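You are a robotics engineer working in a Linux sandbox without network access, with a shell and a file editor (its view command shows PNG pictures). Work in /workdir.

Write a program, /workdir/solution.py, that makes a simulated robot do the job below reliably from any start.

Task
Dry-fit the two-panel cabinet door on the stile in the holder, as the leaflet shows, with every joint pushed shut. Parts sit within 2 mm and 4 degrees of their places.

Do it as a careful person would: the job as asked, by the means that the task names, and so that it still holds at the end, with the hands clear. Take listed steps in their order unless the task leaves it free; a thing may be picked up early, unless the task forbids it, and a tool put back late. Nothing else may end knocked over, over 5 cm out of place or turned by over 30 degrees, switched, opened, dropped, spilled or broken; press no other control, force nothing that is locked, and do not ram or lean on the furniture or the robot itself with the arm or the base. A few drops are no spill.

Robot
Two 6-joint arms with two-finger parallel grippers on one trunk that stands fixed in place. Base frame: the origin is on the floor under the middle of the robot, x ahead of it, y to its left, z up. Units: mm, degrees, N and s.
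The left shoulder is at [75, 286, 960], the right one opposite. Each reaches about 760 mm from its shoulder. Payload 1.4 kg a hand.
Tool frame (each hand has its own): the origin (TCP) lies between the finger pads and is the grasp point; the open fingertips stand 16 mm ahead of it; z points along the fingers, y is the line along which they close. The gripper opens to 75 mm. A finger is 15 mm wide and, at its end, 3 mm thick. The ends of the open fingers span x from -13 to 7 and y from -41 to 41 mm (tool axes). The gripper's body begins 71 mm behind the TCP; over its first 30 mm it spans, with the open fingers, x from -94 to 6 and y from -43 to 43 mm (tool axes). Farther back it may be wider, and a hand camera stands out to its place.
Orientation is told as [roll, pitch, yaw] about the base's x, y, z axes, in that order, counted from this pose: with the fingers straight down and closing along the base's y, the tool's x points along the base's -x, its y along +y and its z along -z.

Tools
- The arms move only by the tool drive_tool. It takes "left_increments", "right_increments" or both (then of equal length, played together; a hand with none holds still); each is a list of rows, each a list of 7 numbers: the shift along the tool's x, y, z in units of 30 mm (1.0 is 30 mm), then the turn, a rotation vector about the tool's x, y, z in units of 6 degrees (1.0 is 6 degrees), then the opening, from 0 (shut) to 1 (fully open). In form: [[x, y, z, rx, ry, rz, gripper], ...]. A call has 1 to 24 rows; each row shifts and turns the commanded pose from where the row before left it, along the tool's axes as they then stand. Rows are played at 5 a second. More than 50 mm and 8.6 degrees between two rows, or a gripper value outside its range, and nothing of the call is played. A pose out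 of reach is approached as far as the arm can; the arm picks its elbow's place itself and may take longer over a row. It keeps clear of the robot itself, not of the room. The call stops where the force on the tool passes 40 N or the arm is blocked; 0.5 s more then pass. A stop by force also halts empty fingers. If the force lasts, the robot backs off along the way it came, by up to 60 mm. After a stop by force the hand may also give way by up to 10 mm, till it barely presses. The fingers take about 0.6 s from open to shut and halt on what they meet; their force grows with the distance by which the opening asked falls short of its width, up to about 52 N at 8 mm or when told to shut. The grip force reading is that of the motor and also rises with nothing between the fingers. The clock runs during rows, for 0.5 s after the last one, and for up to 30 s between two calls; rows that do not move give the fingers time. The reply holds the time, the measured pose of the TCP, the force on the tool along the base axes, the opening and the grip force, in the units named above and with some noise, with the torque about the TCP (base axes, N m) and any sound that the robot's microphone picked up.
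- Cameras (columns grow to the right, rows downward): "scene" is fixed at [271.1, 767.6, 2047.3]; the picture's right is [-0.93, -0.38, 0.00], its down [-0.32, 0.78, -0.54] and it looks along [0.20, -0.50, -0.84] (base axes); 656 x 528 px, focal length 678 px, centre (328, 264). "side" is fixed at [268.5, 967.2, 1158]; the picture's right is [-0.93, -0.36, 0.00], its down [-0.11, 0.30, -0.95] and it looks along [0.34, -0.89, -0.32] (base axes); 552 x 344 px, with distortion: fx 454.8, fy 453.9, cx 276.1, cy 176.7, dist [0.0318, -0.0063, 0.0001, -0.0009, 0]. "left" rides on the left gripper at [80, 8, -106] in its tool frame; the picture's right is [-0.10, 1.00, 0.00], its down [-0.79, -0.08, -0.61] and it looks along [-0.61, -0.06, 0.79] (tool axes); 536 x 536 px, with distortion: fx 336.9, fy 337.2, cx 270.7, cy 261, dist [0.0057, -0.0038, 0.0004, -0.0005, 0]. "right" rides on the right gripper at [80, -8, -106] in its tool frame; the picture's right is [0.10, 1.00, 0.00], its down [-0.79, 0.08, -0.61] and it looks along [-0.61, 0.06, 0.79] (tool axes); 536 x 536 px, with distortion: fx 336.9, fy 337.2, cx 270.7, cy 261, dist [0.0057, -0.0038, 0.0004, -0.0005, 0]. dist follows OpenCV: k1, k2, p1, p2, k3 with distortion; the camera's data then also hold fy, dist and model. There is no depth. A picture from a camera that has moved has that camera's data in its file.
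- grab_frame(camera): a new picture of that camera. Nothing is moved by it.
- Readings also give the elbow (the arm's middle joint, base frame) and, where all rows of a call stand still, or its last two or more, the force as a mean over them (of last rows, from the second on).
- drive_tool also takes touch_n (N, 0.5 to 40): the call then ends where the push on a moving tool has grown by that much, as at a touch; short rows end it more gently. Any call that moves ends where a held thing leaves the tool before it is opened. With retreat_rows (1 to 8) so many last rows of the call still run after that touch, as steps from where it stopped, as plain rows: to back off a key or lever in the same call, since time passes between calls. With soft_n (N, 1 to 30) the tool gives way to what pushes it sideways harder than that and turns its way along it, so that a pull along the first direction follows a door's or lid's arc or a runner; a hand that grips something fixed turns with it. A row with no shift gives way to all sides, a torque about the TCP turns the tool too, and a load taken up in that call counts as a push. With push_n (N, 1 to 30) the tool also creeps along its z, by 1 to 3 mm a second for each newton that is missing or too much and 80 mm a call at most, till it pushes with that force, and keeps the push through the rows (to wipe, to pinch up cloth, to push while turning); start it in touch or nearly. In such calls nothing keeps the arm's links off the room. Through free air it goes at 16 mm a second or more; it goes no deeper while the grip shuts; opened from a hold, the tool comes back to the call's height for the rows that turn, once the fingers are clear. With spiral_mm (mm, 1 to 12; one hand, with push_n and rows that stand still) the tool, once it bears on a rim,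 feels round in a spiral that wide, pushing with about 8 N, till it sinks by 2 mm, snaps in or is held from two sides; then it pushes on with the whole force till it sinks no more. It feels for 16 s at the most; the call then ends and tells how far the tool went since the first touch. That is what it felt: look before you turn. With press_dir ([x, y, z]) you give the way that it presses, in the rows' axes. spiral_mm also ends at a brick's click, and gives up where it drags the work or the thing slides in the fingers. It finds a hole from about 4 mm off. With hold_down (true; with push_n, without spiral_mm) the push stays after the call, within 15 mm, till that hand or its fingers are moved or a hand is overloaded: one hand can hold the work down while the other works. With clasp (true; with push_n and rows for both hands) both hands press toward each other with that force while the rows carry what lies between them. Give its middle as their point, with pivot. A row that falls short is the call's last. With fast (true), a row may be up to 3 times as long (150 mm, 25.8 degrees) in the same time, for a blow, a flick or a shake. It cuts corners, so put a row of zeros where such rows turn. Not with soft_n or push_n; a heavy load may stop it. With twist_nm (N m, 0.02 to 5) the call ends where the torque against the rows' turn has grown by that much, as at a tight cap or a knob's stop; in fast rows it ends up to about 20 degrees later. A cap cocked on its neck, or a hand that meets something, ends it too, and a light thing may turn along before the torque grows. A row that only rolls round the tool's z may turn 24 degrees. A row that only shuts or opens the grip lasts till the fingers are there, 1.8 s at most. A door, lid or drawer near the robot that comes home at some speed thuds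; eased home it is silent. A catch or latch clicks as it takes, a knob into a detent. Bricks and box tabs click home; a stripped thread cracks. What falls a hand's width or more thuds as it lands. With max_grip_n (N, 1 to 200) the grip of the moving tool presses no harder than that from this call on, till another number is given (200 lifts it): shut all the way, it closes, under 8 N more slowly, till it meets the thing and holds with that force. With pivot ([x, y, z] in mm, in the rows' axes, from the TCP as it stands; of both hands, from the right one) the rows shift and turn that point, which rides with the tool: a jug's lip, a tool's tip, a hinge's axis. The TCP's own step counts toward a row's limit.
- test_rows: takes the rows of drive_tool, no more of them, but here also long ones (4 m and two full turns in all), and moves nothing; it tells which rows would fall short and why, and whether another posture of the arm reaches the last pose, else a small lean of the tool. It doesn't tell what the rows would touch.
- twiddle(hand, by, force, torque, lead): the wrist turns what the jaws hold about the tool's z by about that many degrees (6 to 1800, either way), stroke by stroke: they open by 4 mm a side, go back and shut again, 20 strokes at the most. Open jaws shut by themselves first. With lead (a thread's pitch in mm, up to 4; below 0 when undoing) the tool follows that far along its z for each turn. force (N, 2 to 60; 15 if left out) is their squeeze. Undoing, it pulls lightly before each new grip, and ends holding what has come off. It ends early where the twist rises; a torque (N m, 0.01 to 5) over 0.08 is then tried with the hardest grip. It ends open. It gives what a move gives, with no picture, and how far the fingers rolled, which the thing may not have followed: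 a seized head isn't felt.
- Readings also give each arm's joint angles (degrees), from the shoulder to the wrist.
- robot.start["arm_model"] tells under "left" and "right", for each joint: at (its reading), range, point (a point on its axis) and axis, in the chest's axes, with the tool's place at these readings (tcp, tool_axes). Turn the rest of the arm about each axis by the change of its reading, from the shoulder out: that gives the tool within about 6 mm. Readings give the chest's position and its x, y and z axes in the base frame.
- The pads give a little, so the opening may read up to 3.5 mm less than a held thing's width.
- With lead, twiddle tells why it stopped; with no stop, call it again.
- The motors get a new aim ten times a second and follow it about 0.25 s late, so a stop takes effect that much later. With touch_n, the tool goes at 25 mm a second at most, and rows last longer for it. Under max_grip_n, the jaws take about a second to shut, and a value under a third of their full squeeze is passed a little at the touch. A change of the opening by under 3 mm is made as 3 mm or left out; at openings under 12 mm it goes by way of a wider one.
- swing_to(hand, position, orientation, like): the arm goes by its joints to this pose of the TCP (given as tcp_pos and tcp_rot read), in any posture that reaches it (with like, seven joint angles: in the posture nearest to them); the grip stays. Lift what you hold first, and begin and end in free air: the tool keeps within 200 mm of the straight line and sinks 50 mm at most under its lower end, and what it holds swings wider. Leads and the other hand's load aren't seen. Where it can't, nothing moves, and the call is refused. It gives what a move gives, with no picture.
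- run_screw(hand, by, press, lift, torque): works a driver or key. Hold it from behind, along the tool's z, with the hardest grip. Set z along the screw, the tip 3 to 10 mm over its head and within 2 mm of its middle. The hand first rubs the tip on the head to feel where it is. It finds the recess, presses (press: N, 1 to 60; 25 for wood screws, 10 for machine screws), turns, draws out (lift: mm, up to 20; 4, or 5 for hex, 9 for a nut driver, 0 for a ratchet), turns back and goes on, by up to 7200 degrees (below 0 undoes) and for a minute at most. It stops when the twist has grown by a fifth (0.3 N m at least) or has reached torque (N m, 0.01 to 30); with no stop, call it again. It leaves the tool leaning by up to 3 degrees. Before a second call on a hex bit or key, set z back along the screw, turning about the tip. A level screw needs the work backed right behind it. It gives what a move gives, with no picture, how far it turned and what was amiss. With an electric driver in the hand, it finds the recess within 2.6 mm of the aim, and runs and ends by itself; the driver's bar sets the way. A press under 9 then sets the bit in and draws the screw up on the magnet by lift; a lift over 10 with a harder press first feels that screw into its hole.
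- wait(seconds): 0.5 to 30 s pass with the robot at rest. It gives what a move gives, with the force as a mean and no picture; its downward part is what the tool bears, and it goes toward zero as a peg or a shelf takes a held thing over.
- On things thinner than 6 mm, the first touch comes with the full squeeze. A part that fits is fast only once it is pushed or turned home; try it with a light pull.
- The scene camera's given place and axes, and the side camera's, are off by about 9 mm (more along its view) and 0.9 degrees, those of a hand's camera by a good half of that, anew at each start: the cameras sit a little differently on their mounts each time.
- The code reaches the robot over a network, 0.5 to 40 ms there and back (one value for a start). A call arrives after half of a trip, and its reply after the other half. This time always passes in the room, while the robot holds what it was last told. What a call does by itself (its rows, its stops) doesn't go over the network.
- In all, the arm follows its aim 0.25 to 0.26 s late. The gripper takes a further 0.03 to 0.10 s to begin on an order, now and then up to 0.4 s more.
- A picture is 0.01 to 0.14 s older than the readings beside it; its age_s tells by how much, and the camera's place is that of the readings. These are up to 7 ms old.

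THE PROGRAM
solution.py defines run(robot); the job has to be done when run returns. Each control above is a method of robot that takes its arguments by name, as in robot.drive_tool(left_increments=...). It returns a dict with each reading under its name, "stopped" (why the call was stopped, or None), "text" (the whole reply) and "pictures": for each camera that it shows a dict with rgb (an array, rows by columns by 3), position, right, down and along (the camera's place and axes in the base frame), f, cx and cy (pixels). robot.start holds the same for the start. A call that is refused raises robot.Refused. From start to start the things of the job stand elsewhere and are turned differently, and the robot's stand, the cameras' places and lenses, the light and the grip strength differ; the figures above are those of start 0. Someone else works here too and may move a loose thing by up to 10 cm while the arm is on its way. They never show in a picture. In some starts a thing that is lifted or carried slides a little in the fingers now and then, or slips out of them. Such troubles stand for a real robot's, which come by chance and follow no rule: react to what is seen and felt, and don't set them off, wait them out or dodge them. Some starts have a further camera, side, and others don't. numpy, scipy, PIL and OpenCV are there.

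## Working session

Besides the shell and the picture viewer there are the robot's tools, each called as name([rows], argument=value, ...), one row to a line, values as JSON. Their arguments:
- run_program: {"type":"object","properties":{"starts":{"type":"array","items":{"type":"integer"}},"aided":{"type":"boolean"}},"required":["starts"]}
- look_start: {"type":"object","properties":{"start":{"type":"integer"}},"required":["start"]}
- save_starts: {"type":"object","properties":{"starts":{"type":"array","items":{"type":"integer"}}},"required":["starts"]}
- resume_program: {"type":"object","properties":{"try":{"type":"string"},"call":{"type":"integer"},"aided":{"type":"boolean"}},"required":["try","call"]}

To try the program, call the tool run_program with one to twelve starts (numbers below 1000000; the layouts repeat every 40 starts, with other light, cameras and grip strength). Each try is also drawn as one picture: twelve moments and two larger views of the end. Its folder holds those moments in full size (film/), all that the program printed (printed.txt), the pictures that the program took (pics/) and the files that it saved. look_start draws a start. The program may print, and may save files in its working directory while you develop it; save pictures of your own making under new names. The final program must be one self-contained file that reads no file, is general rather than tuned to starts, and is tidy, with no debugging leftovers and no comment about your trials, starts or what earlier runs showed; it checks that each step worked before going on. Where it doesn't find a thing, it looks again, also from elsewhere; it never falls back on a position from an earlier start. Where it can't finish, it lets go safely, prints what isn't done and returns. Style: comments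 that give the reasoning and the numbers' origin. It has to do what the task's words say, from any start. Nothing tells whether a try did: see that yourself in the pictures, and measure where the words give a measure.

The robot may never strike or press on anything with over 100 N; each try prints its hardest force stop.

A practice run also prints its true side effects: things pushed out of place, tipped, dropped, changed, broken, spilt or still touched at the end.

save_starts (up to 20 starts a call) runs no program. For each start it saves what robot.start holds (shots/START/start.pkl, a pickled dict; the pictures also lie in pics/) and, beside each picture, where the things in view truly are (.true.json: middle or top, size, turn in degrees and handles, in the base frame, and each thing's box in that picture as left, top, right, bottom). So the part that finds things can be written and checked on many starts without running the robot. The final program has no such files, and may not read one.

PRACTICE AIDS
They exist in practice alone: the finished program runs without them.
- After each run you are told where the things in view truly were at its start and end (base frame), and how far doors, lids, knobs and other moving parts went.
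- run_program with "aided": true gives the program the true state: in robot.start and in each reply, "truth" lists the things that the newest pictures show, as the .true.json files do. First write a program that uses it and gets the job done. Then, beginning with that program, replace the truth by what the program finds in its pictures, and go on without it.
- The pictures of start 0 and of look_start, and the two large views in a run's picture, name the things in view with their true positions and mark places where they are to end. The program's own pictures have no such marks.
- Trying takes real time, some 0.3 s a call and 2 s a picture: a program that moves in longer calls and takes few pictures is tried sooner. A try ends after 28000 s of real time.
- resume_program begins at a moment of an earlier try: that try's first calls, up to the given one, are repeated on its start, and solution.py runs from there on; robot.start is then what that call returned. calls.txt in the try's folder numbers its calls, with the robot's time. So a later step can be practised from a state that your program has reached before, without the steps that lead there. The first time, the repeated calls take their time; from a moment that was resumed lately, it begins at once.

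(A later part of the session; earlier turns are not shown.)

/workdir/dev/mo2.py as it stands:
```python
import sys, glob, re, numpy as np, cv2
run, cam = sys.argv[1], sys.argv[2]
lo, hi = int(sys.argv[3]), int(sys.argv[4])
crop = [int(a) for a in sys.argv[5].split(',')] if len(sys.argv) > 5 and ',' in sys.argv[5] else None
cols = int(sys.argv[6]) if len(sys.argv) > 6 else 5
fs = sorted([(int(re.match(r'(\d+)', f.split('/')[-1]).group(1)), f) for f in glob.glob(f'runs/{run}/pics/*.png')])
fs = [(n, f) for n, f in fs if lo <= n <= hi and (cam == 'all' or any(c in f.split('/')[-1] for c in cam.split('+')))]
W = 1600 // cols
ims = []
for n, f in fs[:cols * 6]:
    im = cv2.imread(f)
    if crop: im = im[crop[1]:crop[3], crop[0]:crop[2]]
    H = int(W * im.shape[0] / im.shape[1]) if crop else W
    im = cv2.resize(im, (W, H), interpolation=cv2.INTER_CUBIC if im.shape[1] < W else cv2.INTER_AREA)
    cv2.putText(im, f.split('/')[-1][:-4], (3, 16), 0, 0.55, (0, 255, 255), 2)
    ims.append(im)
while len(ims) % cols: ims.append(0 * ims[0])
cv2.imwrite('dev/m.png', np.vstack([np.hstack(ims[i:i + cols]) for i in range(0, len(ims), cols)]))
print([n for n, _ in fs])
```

View /workdir/dev/m.png

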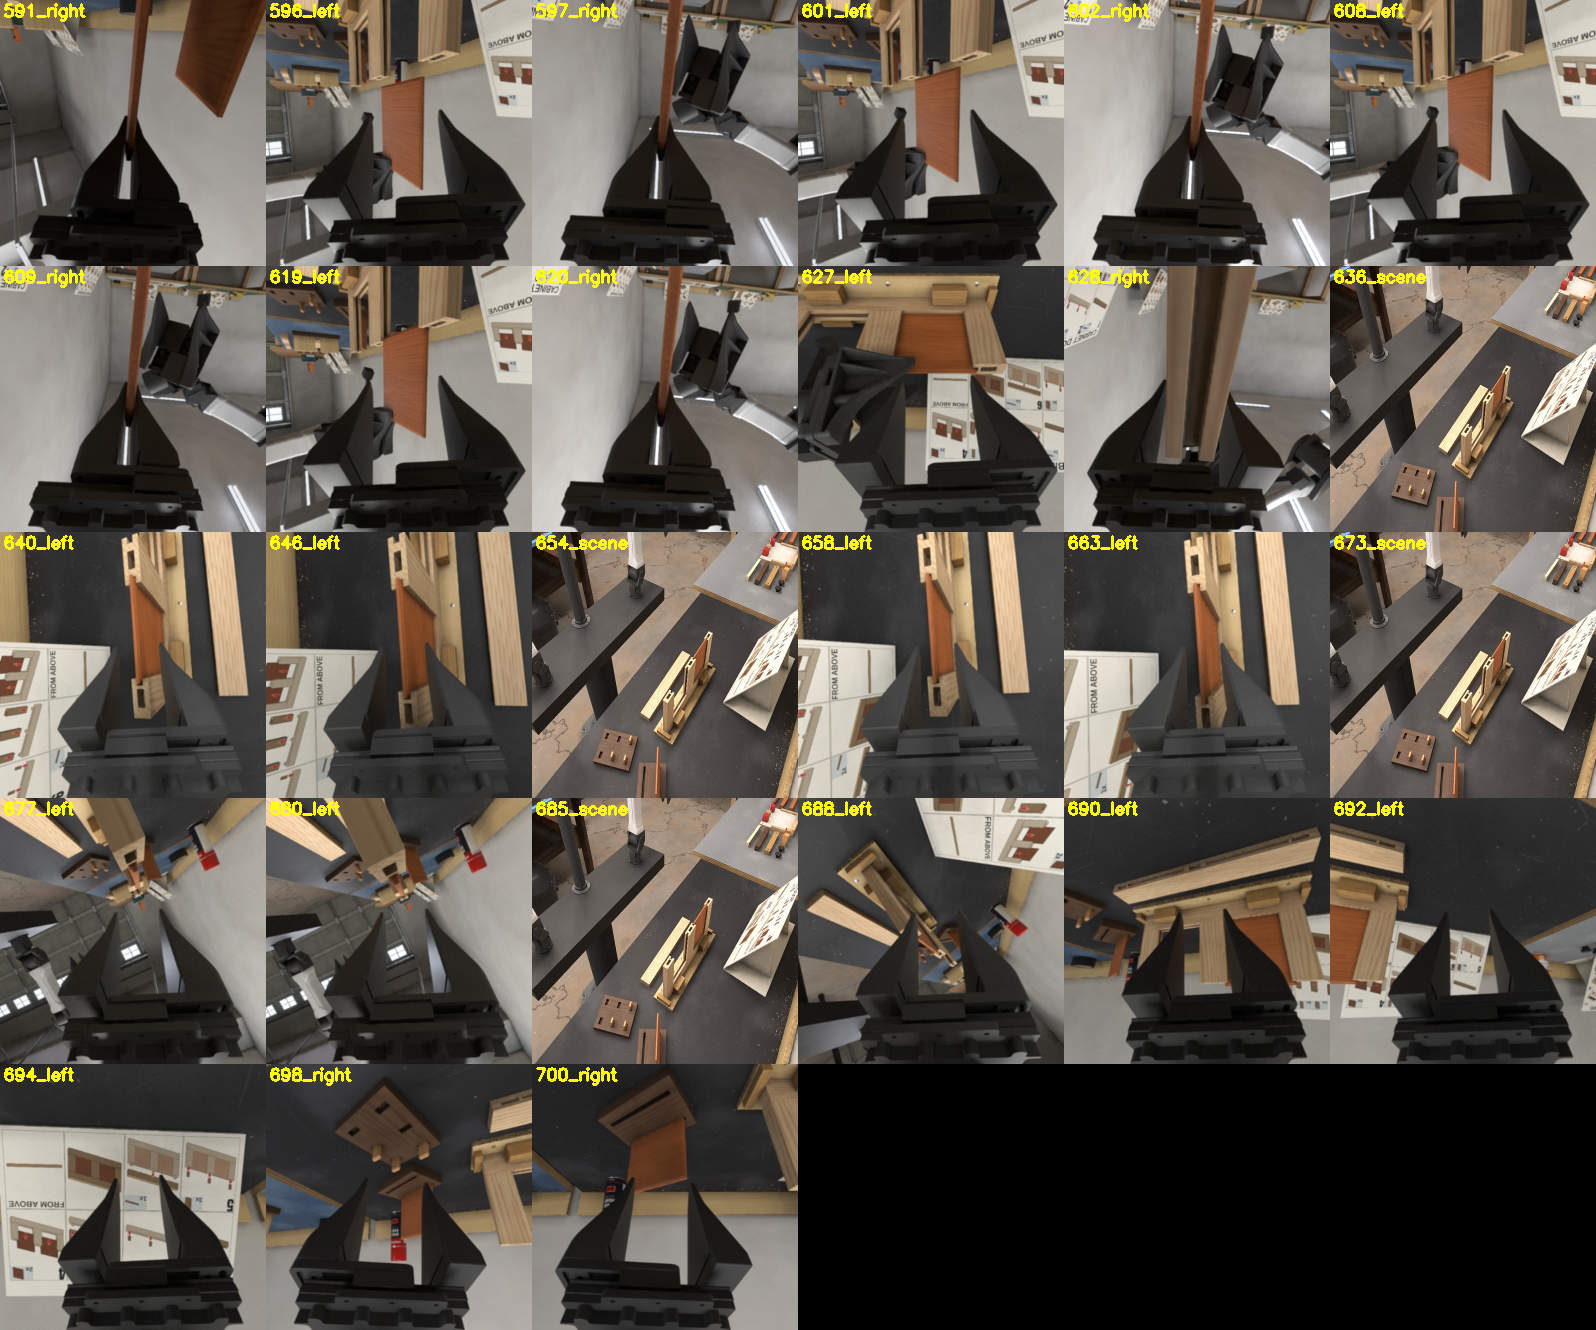

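```bash
cd /workdir; python3 dev/mo2.py 055_start2036 scene 0 1400 - 6; cat dev/t66.py; cat src/h_plan.py
```

```text
[0, 7, 8, 105, 112, 122, 198, 244, 291, 459, 468, 479, 490, 501, 512, 525, 645, 661, 750, 768, 788, 908, 997, 1065, 1121, 1163, 1217, 1229, 1248, 1256, 1259, 1262]
from sim import *
import core,glob,json,sys,re
core.say=lambda *a: print(*a)
def pic(p):
    d=json.load(open(p+'.json')); d['rgb']=cv2.imread(p+'.png')[:,:,::-1].copy(); return d
run='/workdir/runs/054_start1014'
cell=undump(run+'/state1355.pkl',Fake(0))
print([g[0].name for g in cell.missing],[(b.name,b.T[:3,3].round()) for b in cell.leaders()])
fs=sorted(glob.glob(run+'/pics/*scene.json'),key=lambda f:int(f.split('/')[-1].split('_')[0]))
for f in fs[-4:-2]:
    v=View(pic(f[:-5])); v.T=cell.scene; v.screens=list(TRUNK)
    for cell.setbacks in (0,1):
        cell.mirages=[]; t=time.time()
        m,g=Search(cell,v).best([gr for gr in cell.missing if gr[0].name=='stile'][0]); print(time.time()-t)
mosaic([draw(v,g,cell.bodies+g,2)],1)
S=Search(cell,v); col=S.uncovered(); gr=[gr for gr in cell.missing if gr[0].name=='stile'][0]
ims=[]
for st in stances(gr,True)[-2:]:
    for g in S.guesses(col,st,4):
        p=log6(g[0].T).round(); m=S.merit(g,col,15); print(p,'%.2f'%m,log6(g[0].T).round(),overlaps(core.core(g[0]),cell.bodies))
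for tilt in (-45,-30,-15,15,30,45):
    g=[Body('stile',STILE,pose(rz(-126)@rx(tilt),(734,-186,764)))]
    m=S.merit(g,col,15); print(tilt,'%.2f'%m,'%.2f'%S.likeness(col,g),log6(g[0].T).round(),g[0].T[:3,2].round(2),overlaps(core.core(g[0]),cell.bodies)); ims.append(draw(v,g,cell.bodies+g,4)[550:950,1150:1800])
mosaic(ims,2)


# ---------------------------------------------------------------------------
# Planning: which hand grips a part how, and whether it has to change hands on its way
# ---------------------------------------------------------------------------

HANDOVER = 1.0                          # costs are counted in hand-overs


def cramp(gap, leeway, fine=False):
    """What it costs to work close to things, or close to the arm's limits."""
    return np.where((gap > 0.5) & (leeway > 1), 0.7 * np.clip(1 - gap / 8, 0, 1)
                    + (1.8 if fine else 0.6) * np.clip(1 - leeway / 35, 0, 1) ** 2, np.inf)


def strain(arm, poses, opening, things):
    """What it costs the arm to take up each of a few poses in turn, for a stack of such choices."""
    q, leeway = arm.solve(poses)
    leeway, gap = leeway.min(0), np.zeros(leeway.shape[1:])
    gap[leeway > 1] = body_gap(arm.balls(q[:, leeway > 1], opening), ARM_RADII, things).min(0)
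    return cramp(gap, leeway)


class Approach:
    """How a hand comes to a part, with the jaws `spare` mm wider than that.

    Where it does not reach otherwise it leans toward the robot, or is turned about the vertical
    by a `slant`; the part is then brought into line by being gripped and lifted.
    """

    def __init__(self, lean=0, slant=0, spare=20):
        self.lean, self.slant, self.spare = lean, slant, spare
        self.cost = (lean / 25) ** 2 + abs(slant) / 8 + (slant / 20) ** 2 + max(20 - spare, 0) / 10

    def opening(self, width):
        return np.minimum(width + self.spare, OPEN)

    def pose(self, arm, place, grasp):
        """Where the jaws shut on a part at a place; a tip that would dig into the bench is raised."""
        T = place @ grasp.T
        across = unit(T[..., :3, 1] * (1, 1, 0))
        outward = np.sign((across * (T[..., :3, 3] - (60, 300 * arm.side, 0))).sum(-1, keepdims=True))
        T = tipped(tipped(T, np.cross(across * outward, Z), self.lean), Z, self.slant)
        lowest = tip_height(T) - np.abs(T[..., 2, 1]) * (self.opening(grasp.width) / 2 + 3.2)
        return shift(z=np.maximum(TABLE + 1.5 - lowest, 0) * bool(self.lean)) @ T


def tip_height(T):
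    """Of the lower corner of a fingertip, midway between the jaws."""
    return apply(T, np.array([(-6, 0, 16), (5, 0, 16)]))[..., 2].min(-1)


IN_LINE = [Approach()]
LEANING = [Approach(lean, 0, 20 + lean / 2) for lean in (10, 20, 30, 40, 47)]
CRAMPED = [Approach(lean, 0, 5 + lean / 2) for lean in (30, 40, 47)] + [
    Approach(lean, slant, spare + abs(slant) / 2)
    for lean, spare in ((7, 10), (13, 11), (13, 16), (30, 35)) for slant in (0, -8, 8, -16, 16, -25, 25)]


def pick_options(cell, arm, part, lift=None, grasps=None):
    """The cost of each grasp for taking the part from where it rests, and the approach it needs."""
    grasps, top = grasps or part.kind.grasps, apply(part.T, part.shape.vertices)[:, 2].max()
    best, approaches = np.full(len(grasps.T), np.inf), np.full(len(grasps.T), None)
    stuck = part.jammed or part in cell.door
    others = LEANING if stuck else (LEANING + CRAMPED) * (part.kind is STILE_KIND)
    lift = lift or max(part.kind.lift, part.jammed)
    # Drawn out of its seat by a corner, a part binds.
    binding = bool(part.jammed) * np.abs(apply(grasps.T, PINCH)[:, 0]) / 40
    for approach in IN_LINE + others:
        if approach.cost > best.min() + 2:
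            continue
        T = approach.pose(arm, part.T, grasps)
        q, leeway = arm.solve(np.array([T, T @ shift(z=-grasps.approach / 2),
                                        T @ shift(z=-grasps.approach), shift(z=lift) @ T]))
        leeway, cost = leeway.min(0), grasps.cost + approach.cost + binding
        overlap = top - tip_height(T) - np.abs(T[:, 2, 1]) * grasps.width / 2       # of the upper pad
        i = np.flatnonzero((leeway > 1) & (cost < best) & (overlap > 4))
        balls = arm.balls(q[:3, i], approach.opening(grasps.width[i]))
        cost = cost[i] + cramp(body_gap(balls, ARM_RADII, cell.obstacles()).min(0), leeway[i])
        approaches[i[cost < best[i]]] = approach
        best[i] = np.minimum(best[i], cost)
    return best, approaches


def pick_cost(cell, part):
    return min(pick_options(cell, arm, part)[0].min() for arm in cell.arms)


class Fitting:
    """One way to put a part into its seat: turned by a flip, and leaning to the robot or from it."""

    def __init__(self, seat, flip, lean, hold):
        self.seat, self.flip, self.lean, self.hold = seat, flip, abs(lean), hold
        self.toward = X if lean < 0 else -X     # where it leans
        self.tilt = max(self.lean, seat.wedge)  # as it arrives

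    def tool(self, grasp, height, tilt, beyond=0.0):
        """The tool's pose with the part above its seat, tilted about its foot.

        The foot is the edge that is then lowest; it is `beyond` mm off its side of the seat.
        """
        seat, half = self.seat, self.seat.kind.shape.half
        # Deep in its seat, the part takes the rails along.
        T = seat.upright if seat.rails and height < seat.entry - 8 else seat.T
        axis, up = T[:3, 0] * np.sign(T[1, 0]) * self.toward[0], upward(T)[:3, 2]
        away = np.cross(up, axis)
        T = pose(EYE, up * height + away * beyond) @ T
        return tipped(T @ self.flip @ grasp, axis, tilt, T[:3, 3] - up * half[2] - away * half[1])


def seat_options(cell, arm, part, seat, grasps):
    """The cost of each grasp for fitting the part, and the way that it would be fitted."""
    best, ways = np.full(len(grasps.T), np.inf), np.full(len(grasps.T), None)
    things = cell.obstacles(part)
    # Let go with a finger under its middle, a stile on its tenons tips, and one end jumps off.
    off_centre = np.abs(apply(grasps.T, PINCH)[:, 0])
    seesaw = (len(seat.joints) > 1) * (grasps.width > 30) * ramp(off_centre, 58, 40)
    # Held by the very fingertips, it twists in the jaws as soon as it touches its seat.
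    bite = apply(grasps.T, 16 * Z)[:, 1] * np.sign(grasps.T[:, 1, 2])
    shallow = (part.shape is STILE) * (grasps.width > 30) * 1.5 * ramp(bite, 0, -4)
    for (lean, hold, extra), flip in itertools.product(seat.ways, part.kind.flips):
        way = Fitting(seat, flip, lean, hold)
        cost = grasps.cost + extra + seesaw + shallow
        i = np.flatnonzero(cost < best)
        G = grasps.T[i]
        last = way.tool(G, hold, way.lean)
        back = grasps.back[i] * (part.shape is not PANEL)       # a panel drops out of the way
        q, leeway = arm.solve(np.array([last, last @ shift(z=-back),
                                        way.tool(G, seat.entry - 2, way.lean),
                                        way.tool(G, seat.entry + 10, way.tilt)]))
        leeway = leeway.min(0) - 3
        i, q, leeway = i[leeway > 1], q[:, leeway > 1], leeway[leeway > 1]
        gap = body_gap(arm.balls(q, grasps.width[i] + 6), ARM_RADII, things).min(0)
        cost = cost[i] + cramp(gap, leeway, True) + bool(seat.joints) * arm.give(q[0]) / 25
        ways[i[cost < best[i]]] = way
        best[i] = np.minimum(best[i], cost)
    return best, ways


class Meetings:
    """Random poses of a part in the air over the bench, where both hands may reach it."""

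    def __init__(self, cell, part):
        self.cell, self.part, count = cell, part, 700
        x = max(cell.holder.T[0, 3] - 150, 390)
        self.T = pose(Rotation.random(count, random_state=cell.rng).as_matrix(),
                      cell.rng.uniform((x - 30, -70, 860), (x + 40, 70, 1080), (count, 3)))

    def reached(self, arm, grasps):
        return arm.solve(self.T @ grasps.T[:, None])[1] > 20

    def costs(self, giver, given, taken):
        """For every pair of a grasp of the giver and one of the other hand."""
        chances = self.reached(giver, given) @ self.reached(giver.other, taken).T.astype(float)
        cost = np.full(chances.shape, np.inf)
        holding = hand_centres(given.T, given.width + 6)
        taking = hand_centres(taken.T, taken.width + 14)
        for i, row in enumerate(chances):
            j = np.flatnonzero(row > 1)
            gap = ball_gap(holding[i], HAND_BALLS[:, 3], taking[j], HAND_BALLS[:, 3])
            cost[i, j] = np.where(gap > 4, HANDOVER + 1 / row[j] + np.clip(1 - gap / 16, 0, 1),
                                  np.inf)
        return cost

    def best(self, giver, given, taken):
        """The part's pose at which one pair of grasps has the most room, or None."""
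        taker, kind, things = giver.other, self.part.kind, self.cell.obstacles(self.part)
        (a, a_leeway), (b, b_leeway) = (
            arm.solve(self.T @ G.T @ shift(z=np.linspace(0, -G.approach, 3))[:, None])
            for arm, G in ((giver, given), (taker, taken)))
        leeway = np.minimum(a_leeway, b_leeway).min(0)
        i = np.flatnonzero(leeway > 8)
        a, b = giver.balls(a[:, i], given.width + 8), taker.balls(b[:, i], taken.width + 14)
        part, arms = apply(self.T[i], kind.balls), slice(len(HAND_BALLS), None)
        room = np.minimum.reduce([
            body_gap(a, ARM_RADII, things).min(0), body_gap(b, ARM_RADII, things).min(0),
            body_gap(part, kind.radii, things),
            *(ball_gap(p[0][:, arms], ARM_RADII[arms], q[0], ARM_RADII) for p, q in ((a, b), (b, a))),
            *(ball_gap(p[0][:, arms], ARM_RADII[arms], part, kind.radii) for p in (a, b))])
        hands = np.minimum(ball_gap(a[0], ARM_RADII, b, ARM_RADII),
                           ball_gap(a, ARM_RADII, b[0], ARM_RADII)).min(0)
        cost = self.T[i, 2, 3] / 200 - np.minimum(room, 45) / 30 - np.minimum(leeway[i], 50) / 50
        cost[(room < 18) | (hands < 2)] = np.inf
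        return self.T[i[cost.argmin()]] if np.isfinite(cost).any() else None


def cheapest(cost, count):
    index = np.argsort(cost)[:count]
    return index[np.isfinite(cost[index])]


class Plan:
    """The cheapest chain of grasps from where a part is into its seat; only its start is kept.

    `arm` has the part by `grasp`, or takes it so after an `approach`. It then fits it in the `way`
    given, or else passes it on at the pose `meeting` to the other hand's grasp `taken`.
    """

    def __init__(self, cell, part, seat):
        self.part, grasps, self.cost = part, part.kind.grasps[:], np.inf
        # What has failed is not just repeated: each setback makes the choice more random.
        grasps.cost = grasps.cost + cell.rng.uniform(0, 0.2 * min(cell.setbacks, 6), len(grasps.cost))
        self.way = self.meeting = None
        ends = {arm: seat_options(cell, arm, part, seat, grasps) for arm in cell.arms}
        holder = cell.hand_with(part)
        if holder:
            held = Grasps(holder.grasp[None], np.array([holder.width]),
                          np.array([0.5 * max(holder.failures - 1, 0)]),
                          part.kind.way_out(holder.grasp[None]))
            starts = {holder: (held, np.zeros(1), [None])}
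        else:
            starts = {arm: (grasps, *pick_options(cell, arm, part)) for arm in cell.arms}
        for arm, (first, cost, approaches) in starts.items():
            end, ways = seat_options(cell, arm, part, seat, first) if holder else ends[arm]
            i = np.argmin(cost + end)
            if cost[i] + end[i] < self.cost:
                self.cost, self.way = cost[i] + end[i], ways[i]
                self.arm, self.grasp, self.approach = arm, first[i], approaches[i]
        meetings = Meetings(cell, part)
        for twice, (arm, (first, cost, approaches)) in itertools.product((0, 1), starts.items()):
            end = ends[arm if twice else arm.other][0]
            if cost.min() + end.min() + (1 + twice) * HANDOVER >= self.cost:
                continue
            i, k = cheapest(cost, 12 if twice else 36), cheapest(end, 16 if twice else 48)
            if twice:
                j = np.arange(len(grasps.T))
                back = meetings.costs(arm, grasps[k], grasps).T + end[k]
            else:
                j, back = k, end[k, None]
            there = cost[i, None] + meetings.costs(arm, first[i], grasps[j]) + grasps.cost[j]
            for _ in range(25):
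                total = there + back.min(1)
                a, b = np.unravel_index(total.argmin(), total.shape)
                c = back[b].argmin()
                if total[a, b] >= self.cost:
                    break
                if twice and meetings.best(arm.other, grasps[j[b]], grasps[k[c]]) is None:
                    back[b, c] = np.inf
                elif (meeting := meetings.best(arm, first[i[a]], grasps[j[b]])) is None:
                    there[a, b] = np.inf
                else:
                    self.cost, self.way, self.meeting = total[a, b], None, meeting
                    self.arm, self.grasp, self.approach = arm, first[i[a]], approaches[i[a]]
                    self.taken = grasps[j[b]]
```

View /workdir/dev/m.png

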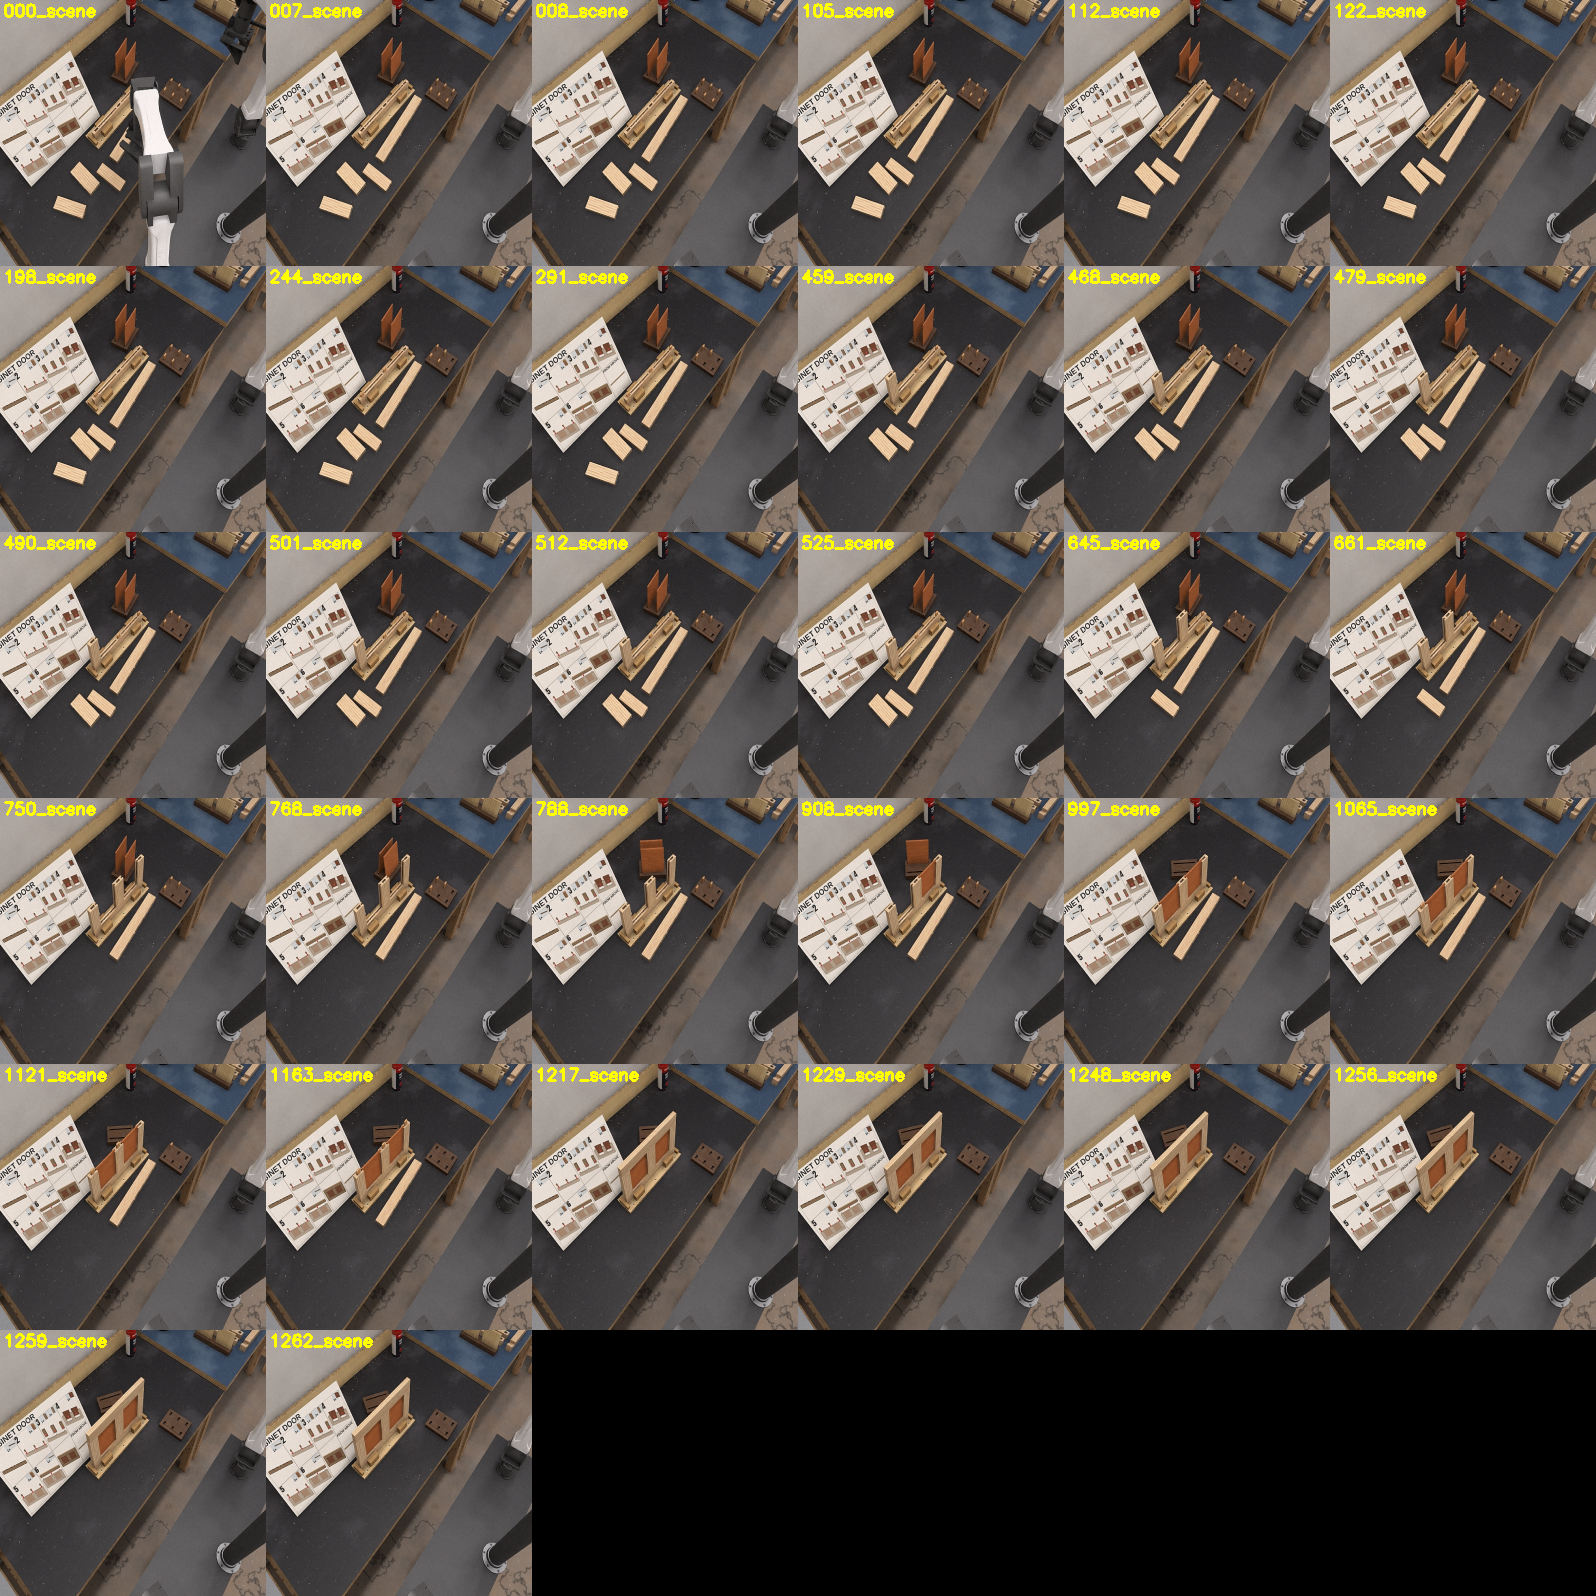

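```bash
cd /workdir; python3 dev/mo2.py 055_start2036 all 750 800 - 4; cp dev/m.png dev/m1.png; python3 dev/mo2.py 055_start2036 all 459 560 - 6; grep -h -A7 "^.* drag " runs/05[0-4]*/trace.txt | cut -c1-170 | head -120
```

```text
[750, 754, 756, 768, 771, 774, 776, 788, 791, 794, 798]
[459, 463, 468, 471, 474, 479, 482, 485, 490, 493, 496, 501, 504, 507, 512, 515, 518, 525, 528, 531, 538, 546, 552, 555]
[456] drag 0.18 right 0 [  52.6    0.     7.5   -0.  -125.    -0. ] -15.0 [  6.  -14.2   0.1  -0.   -0.  -16.1]
[460] look L119 ['right'] True sup 0.89/310 | stand 0.90/215 [-0.9  0.9  0.2  0.  -0.1 -0.1] | panel 0.91/55 [-1.  -0.4  0.1  1.9 -0.1 -0.1] | panel 0.89/76 [-0.4 -0.1  0
[463] look L120 ['right'] True sup 0.86/354 | stand 0.85/255 [-0.4  0.1  0.2  0.1  0.1 -0.2] | panel 0.94/75 [ 0.7  0.1  0.1 -0.   0.   0.2] | panel 0.87/79 [ 0.1 -0.1  0
[465] pinch 30.4 [0.2 0.5 1.1]
[466] pinch 22.3 [-0.2 -0.6 -0.5]
[467] pinch 14.4 [ 0.9 -0.7  0.1]
[468] pinch 5.2 [0.9 1.1 0.2]
[470] dragged [-1.  -2.2  0.4 -0.3  0.   0.5] [-3.5  2.2 -0.4]
--
[556] drag 0.18 right 0 [ 52.6   0.    7.5 159.7   0.  -83.1] -7.5 [ -1.6 -23.4   0.1  -0.   -0.  -19.9]
[560] look L137 ['right'] True sup 0.86/442 | stand 0.91/208 [ 0.5  1.6 -0.1  0.   0.1  0.2] | panel 0.84/110 [ 0.2 -0.1  0.  -0.  -0.  -0.2] cam 1.1/0.2 0.8s
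[563] look L138 ['right'] True sup 0.87/435 | stand 0.90/215 [-0.2 -0.9 -0.1  0.1  0.  -0.1] | panel 0.83/116 [ 0.3 -0.   0.   0.1  0.  -0. ] cam 0.2/0.1 0.9s
[566] pinch 30.2 [-2.8  0.8  1.3]
[567] pinch 22.3 [1.4 0.  0.8]
[568] pinch 14.2 [-2.   0.5 -0.3]
[569] pinch 5.2 [-1.1 -0.2 -0.5]
[571] dragged [-0.1 -2.8  1.  -0.3 -0.  -0.1] [ 1.7 -0.9  0.2]
--
[504] drag 0.32 right 0 [ 52.6   0.    7.5 159.7   0.  -83.1] -30.0 [-22.1  -6.8   0.    0.    0.  -22.4]
[508] look L117 ['right'] True sup 0.80/489 | stand 0.94/159 [ 0.1  0.6  0.2  0.1  0.1 -0.1] | panel 0.93/85 [ 0.5 -0.3  0.4  0.3  0.1  0.2] cam 1.8/0.2 1.1s
[510] look L118 ['right'] True sup 0.85/456 | stand 0.92/167 [ 0.  -0.2 -0.1 -0.   0.2  0.2] | panel 0.87/84 [ 0.4 -0.2  0.3  0.2  0.1 -0.1] cam 0.8/0.1 0.8s
[515] pinch 30.2 [ 0.9 -0.6 -0.7]
[516] pinch 22.2 [ 1.5 -1.4 -1. ]
[517] pinch 14.2 [ 1.1 -0.9 -0.7]
[518] pinch 5.2 [ 1.1 -1.3 -0.4]
[520] dragged [ 1.6 -8.7  0.2 -0.2 -0.   0. ] [-2.9  1.5  0. ]
--
[521] drag 0.27 right 0 [-52.6   0.    7.5   0.  125.   -0. ] 22.5 [ 26.4 -20.9   0.1  -0.    0.   18. ]
[525] look L126 ['right'] True sup 0.87/240 | stand 0.87/240 [-2.3 -0.9 -0.1 -0.3  0.1 -0.8] | panel 0.98/82 [-0.4 -0.3  0.2  1.1 -0.  -0.1] | panel 0.68/48 [-0.  -0.   0
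[530] look L127 ['right'] True sup 0.88/240 | stand 0.88/240 [ 0.3  0.  -0.  -0.1 -0.  -0. ] | panel 0.99/82 [-0.3 -0.2  0.1  0.2  0.   0. ] | panel 0.71/45 [-0.3 -0.   0
[536] pinch 29.7 [-0.8 -0.1 -0.7]
[537] pinch 21.8 [ 1.4  2.4 -0.5]
[538] pinch 13.9 [0.9 2.1 0.4]
[539] pinch 5.3 [-1.4 -1.1  0.1]
[541] dragged [ 0.   2.3 -0.1 -0.3  0.  -0.2] [-1.2 -1.4  0.5]
--
[487] drag 0.72 right 0 [  54.2    0.     4.4  147.4    0.  -103.2] -30.0 [-23.   -0.4  -0.    0.    0.  -33.5]
[491] look L119 ['right'] True sup 0.80/583 | stand 0.87/247 [-1.  -1.  -0.  -0.   0.1 -0.4] | panel 0.91/91 [ 0.3 -0.2  0.1  1.2  0.  -0.1] | panel 0.79/50 [ 0.4 -0.   0
[495] look L120 ['right'] True sup 0.86/529 | stand 0.86/250 [ 0.  -0.8 -0.1  0.  -0.   0. ] | panel 0.95/91 [ 0.1 -0.1  0.1 -0.  -0.  -0.1] | panel 0.79/46 [ 0.1 -0.   0
[497] pinch 30.4 [-0.1 -1.   0.5]
[498] pinch 22.4 [ 1.  -1.  -0.4]
[499] drive_tool ['stopped in row 3 (right hand): the held thing left the tool; the commanded pose is now the measured one']
[499] PRINT setback: the right arm was stopped: stopped in row 3 (right hand): the held thing left the tool; the commanded pose is now the measured one
[499] SETBACK the right arm was stopped: stopped in row 3 (right hand): the held thing left the tool; the commanded pose is now the measured one
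--
[509] drag 0.60 right 0 [  54.2    0.     4.4  147.4    0.  -103.2] -22.5 [ 14.5   2.7  -0.   -0.   -0.  -33.2]
[512] look L124 ['right'] True sup 0.79/591 | stand 0.82/255 [ 0.  -4.2 -0.1 -0.1  0.1 -0.7] | panel 0.89/102 [ 0.1  0.   0.1  0.8 -0.1 -0.4] | panel 0.68/51 [ 0.  -0.   
[514] look L125 ['right'] True sup 0.85/541 | stand 0.84/256 [ 0.1  0.1 -0.1  0.  -0.   0.2] | panel 0.91/102 [ 0.1  0.   0.   0.  -0.  -0.2] | panel 0.70/46 [ 0.  0. -0.
[516] pinch 30.2 [-2.9  1.6  0.8]
[517] pinch 22.2 [-0.8 -0.2  0.3]
[518] pinch 14.6 [0.1 0.3 1.4]
[519] pinch 5.3 [ 0.3 -0.1  0.1]
[521] dragged [-0.9 -2.8 -0.3 -0.2 -0.2  0.3] [-1.9  1.9 -0.4]
--
[424] drag 0.58 right 0 [ 52.6   0.    7.5 159.7   0.  -83.1] -30.0 [ -7.1  -8.5   0.    0.    0.  -31.7]
[428] look L109 ['right'] True sup 0.80/624 | stand 0.84/245 [-0.5  0.7  0.2  0.1  0.1 -0.2] | panel 0.88/82 [ 0.  -0.3  0.3  1.1  0.  -0.1] | panel 0.73/48 [-0.3 -0.1  0
[433] look L110 ['right'] True sup 0.80/609 | stand 0.84/237 [ 0.2 -0.7  0.   0.  -0.   0.1] | panel 0.85/83 [ 0.2 -0.2  0.2 -0.  -0.1 -0.1] | panel 0.68/45 [-0.  -0.   0
[435] pinch 30.4 [-0.5 -0.4  0.3]
[436] pinch 22.2 [-1.2 -0.9  0.1]
[437] pinch 15.2 [-1.9  1.2  0. ]
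[438] pinch 5.1 [ 0.1 -0.3 -0.1]
[440] dragged [-0.1 -2.6  0.3 -0.2 -0.3  0.2] [-0.9  0.7  0.1]
--
[605] drag 0.49 right 0 [ 52.6   0.    7.5 159.7   0.  -83.1] -7.5 [-17.9 -15.4   0.    0.    0.  -37. ]
[608] look L138 ['right'] True sup 0.87/339 | stand 0.90/208 [-0.1 -1.  -0.3 -0.1  0.1 -0.3] | panel 0.84/109 [-0.2 -0.1 -0.   0.1 -0.  -0.2] cam 1.1/0.1 1.4s
[611] look L139 ['right'] True sup 0.89/332 | stand 0.90/213 [-0.  -0.2 -0.1 -0.   0.1 -0. ] | panel 0.82/113 [-0.   0.  -0.   0.1 -0.  -0.1] cam 0.3/0.1 0.8s
[616] pinch 30.0 [ 2.5 -1.2 -0.8]
[617] pinch 22.2 [-0.2  0.5 -0.5]
[618] pinch 14.0 [ 0.   0.7 -0.6]
[619] pinch 5.1 [ 0.5 -0.6  0.1]
[621] dragged [ 1.  -3.3  1.  -0.2 -0.3  0.3] [-0.8  0.4  0.6]
--
[478] drag 0.25 right 0 [  54.2    0.     4.4  147.4    0.  -103.2] -22.5 [  1.8  -2.1   0.    0.    0.  -22.4]
[482] look L115 ['right'] True sup 0.90/347 | stand 0.95/227 [-0.   1.  -0.   0.1  0.1 -0.2] | panel 0.99/71 [ 0.5 -0.1  0.1  0.6  0.1 -0.2] | panel 0.90/81 [ 0.  -0.1  0
[485] look L116 ['right'] True sup 0.92/335 | stand 0.95/258 [ 0.1  0.  -0.   0.  -0.  -0. ] | panel 0.99/105 [ 0.6 -0.2  0.1 -0.   0.1 -0. ] | panel 0.87/78 [ 0.2 -0.   
[487] pinch 30.4 [-2.2  0.7  0.1]
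[488] pinch 22.3 [0.8 0.5 0.9]
[489] pinch 14.3 [-1.4  0.4  0.9]
[490] pinch 5.3 [-1.7  0.4  0.4]
[492] dragged [-2.9 -1.1 -0.  -0.3  0.2  0.3] [-2.9  0.3  1.8]
--
[449] drag 0.06 right 0 [  54.2    0.     4.4  147.4    0.  -103.2] -7.5 [-2.7  1.   0.  -0.  -0.  -5.7]
[453] look L114 ['right'] True sup 0.84/253 | stand 0.87/220 [ 0.5  1.1  0.1 -0.   0.  -0.2] | panel 0.82/116 [ 0.  -0.3  0.   0.1  0.   0. ] cam 0.6/0.2 1.0s
[457] look L115 ['right'] True sup 0.87/236 | stand 0.87/224 [-0.2 -0.1  0.  -0.1  0.  -0.2] | panel 0.83/120 [ 0.2 -0.1  0.  -0.   0.   0. ] cam 0.4/0.0 0.9s
[460] pinch 29.6 [-3.1  0.5  0.7]
[461] pinch 21.5 [-0.6 -0.3  0.4]
[462] pinch 13.6 [-1.1  0.2  0.5]
[463] pinch 5.2 [-1.1  0.1 -0.2]
[465] dragged [-1.4  4.5  0.1  0.   0.  -0.7] [-1.8  0.8 -0.5]
--
[511] drag 0.22 right 0 [  52.6    0.     7.5   -0.  -125.    -0. ] -15.0 [ 16.9  10.6  -0.    0.    0.  -22. ]
[514] look L127 ['right'] True sup 0.85/282 | stand 0.87/213 [ 0.7 -0.   0.  -0.1 -0.1 -0. ] | panel 0.93/47 [-1.1 -0.5  0.   1.4 -0.1 -0.1] | panel 0.84/75 [-0.7 -0.2  0
[518] look L128 ['right'] True sup 0.78/297 | stand 0.78/247 [-0.5  0.3  0.1 -0.  -0.  -0.2] | panel 0.89/74 [ 0.5  0.   0.  -0.3  0.   0.1] | panel 0.80/73 [ 0.2 -0.   0
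[520] pinch 30.4 [-2.3  2.2  1.2]
[521] pinch 22.4 [ 0.8 -1.3 -0.3]
[522] pinch 14.3 [ 1.7 -1.4  0.3]
[523] pinch 5.3 [-0.9  0.  -0.3]
[525] dragged [-2.8 -4.1  0.1 -0.2 -0.2  0.6] [ 1.  -1.3 -0.9]
--
[524] drag 1.58 right 0 [  54.9    0.    31.4  133.8    0.  -120.4] -52.5 [-18.2 -51.9   0.3  -0.    0.  -46.3]
[528] look L129 ['right'] True sup 0.85/208 | stand 0.84/183 [-0.5 -0.6 -0.1 -0.1 -0.1 -0.1] | panel 0.90/103 [ 0.1 -0.1  0.1  0.8 -0.   0. ] | panel 0.69/54 [-0.5 -0.  -
[530] look L130 ['right'] True sup 0.85/184 | stand 0.85/178 [ 0.2  0.7 -0.   0.  -0.   0. ] | panel 0.90/100 [-0.2 -0.1  0.  -0.2  0.   0.1] | panel 0.73/51 [-0.3  0.  -
[532] pinch 30.5 [-5.3  1.8  1.4]
[533] pinch 22.4 [0.2 0.7 0.9]
[534] pinch 14.3 [-3.6  0.9  0.8]
[535] pinch 0.0 [ 1.5 -0.6  0.3]
[535] PRINT setback: the jaws did not close on the panel
--
[544] drag 1.15 right 0 [  54.9    0.    31.4  133.8    0.  -120.4] -30.0 [-11.8 -48.4   0.3  -0.   -0.  -52.2]
[547] look L134 ['right'] True sup 0.92/176 | stand 0.92/176 [ 2.8 -0.  -0.  -0.   0.  -0.1] | panel 0.94/105 [-0.6 -0.1 -0.1 -0.2 -0.1  0. ] | panel 0.89/61 [ 0.6  0.1  
[549] look L135 ['right'] True sup 0.90/172 | stand 0.90/172 [-0.   1.7  0.  -0.   0.  -0.1] | panel 0.92/105 [-0.1 -0.  -0.   0.  -0.1  0. ] | panel 0.86/57 [-0.2 -0.  -
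[551] pinch 29.7 [-5.   1.1  2.3]
[552] pinch 21.9 [ 3.5 -1.1 -0.9]
[553] pinch 13.8 [2.2 0.6 0.4]
[554] pinch 5.4 [-3.3 -0.2  0.3]
[557] dragged [-0.4 -0.6 -0.1 -0.2 -0.2  0. ] [ 0.2  0.2 -1.3]
--
[454] drag 0.32 right 0 [-52.6   0.    7.5   0.  125.   -0. ] 30.0 [ -3.5 -12.1   0.1   0.    0.   23.4]
[458] look L115 ['right'] True sup 0.88/275 | stand 0.86/238 [ 1.2  1.5 -0.  -0.1  0.   0.3] | panel 0.91/83 [-0.4 -0.1  0.2  1.2  0.1  0. ] | panel 0.70/45 [ 0.1 -0.   0
[463] look L116 ['right'] True sup 0.84/236 | stand 0.84/236 [-0.1  0.7  0.   0.  -0.  -0.1] | panel 0.87/84 [-0.2 -0.2  0.1 -0.   0.1  0. ] | panel 0.68/41 [-0.1 -0.   0
```

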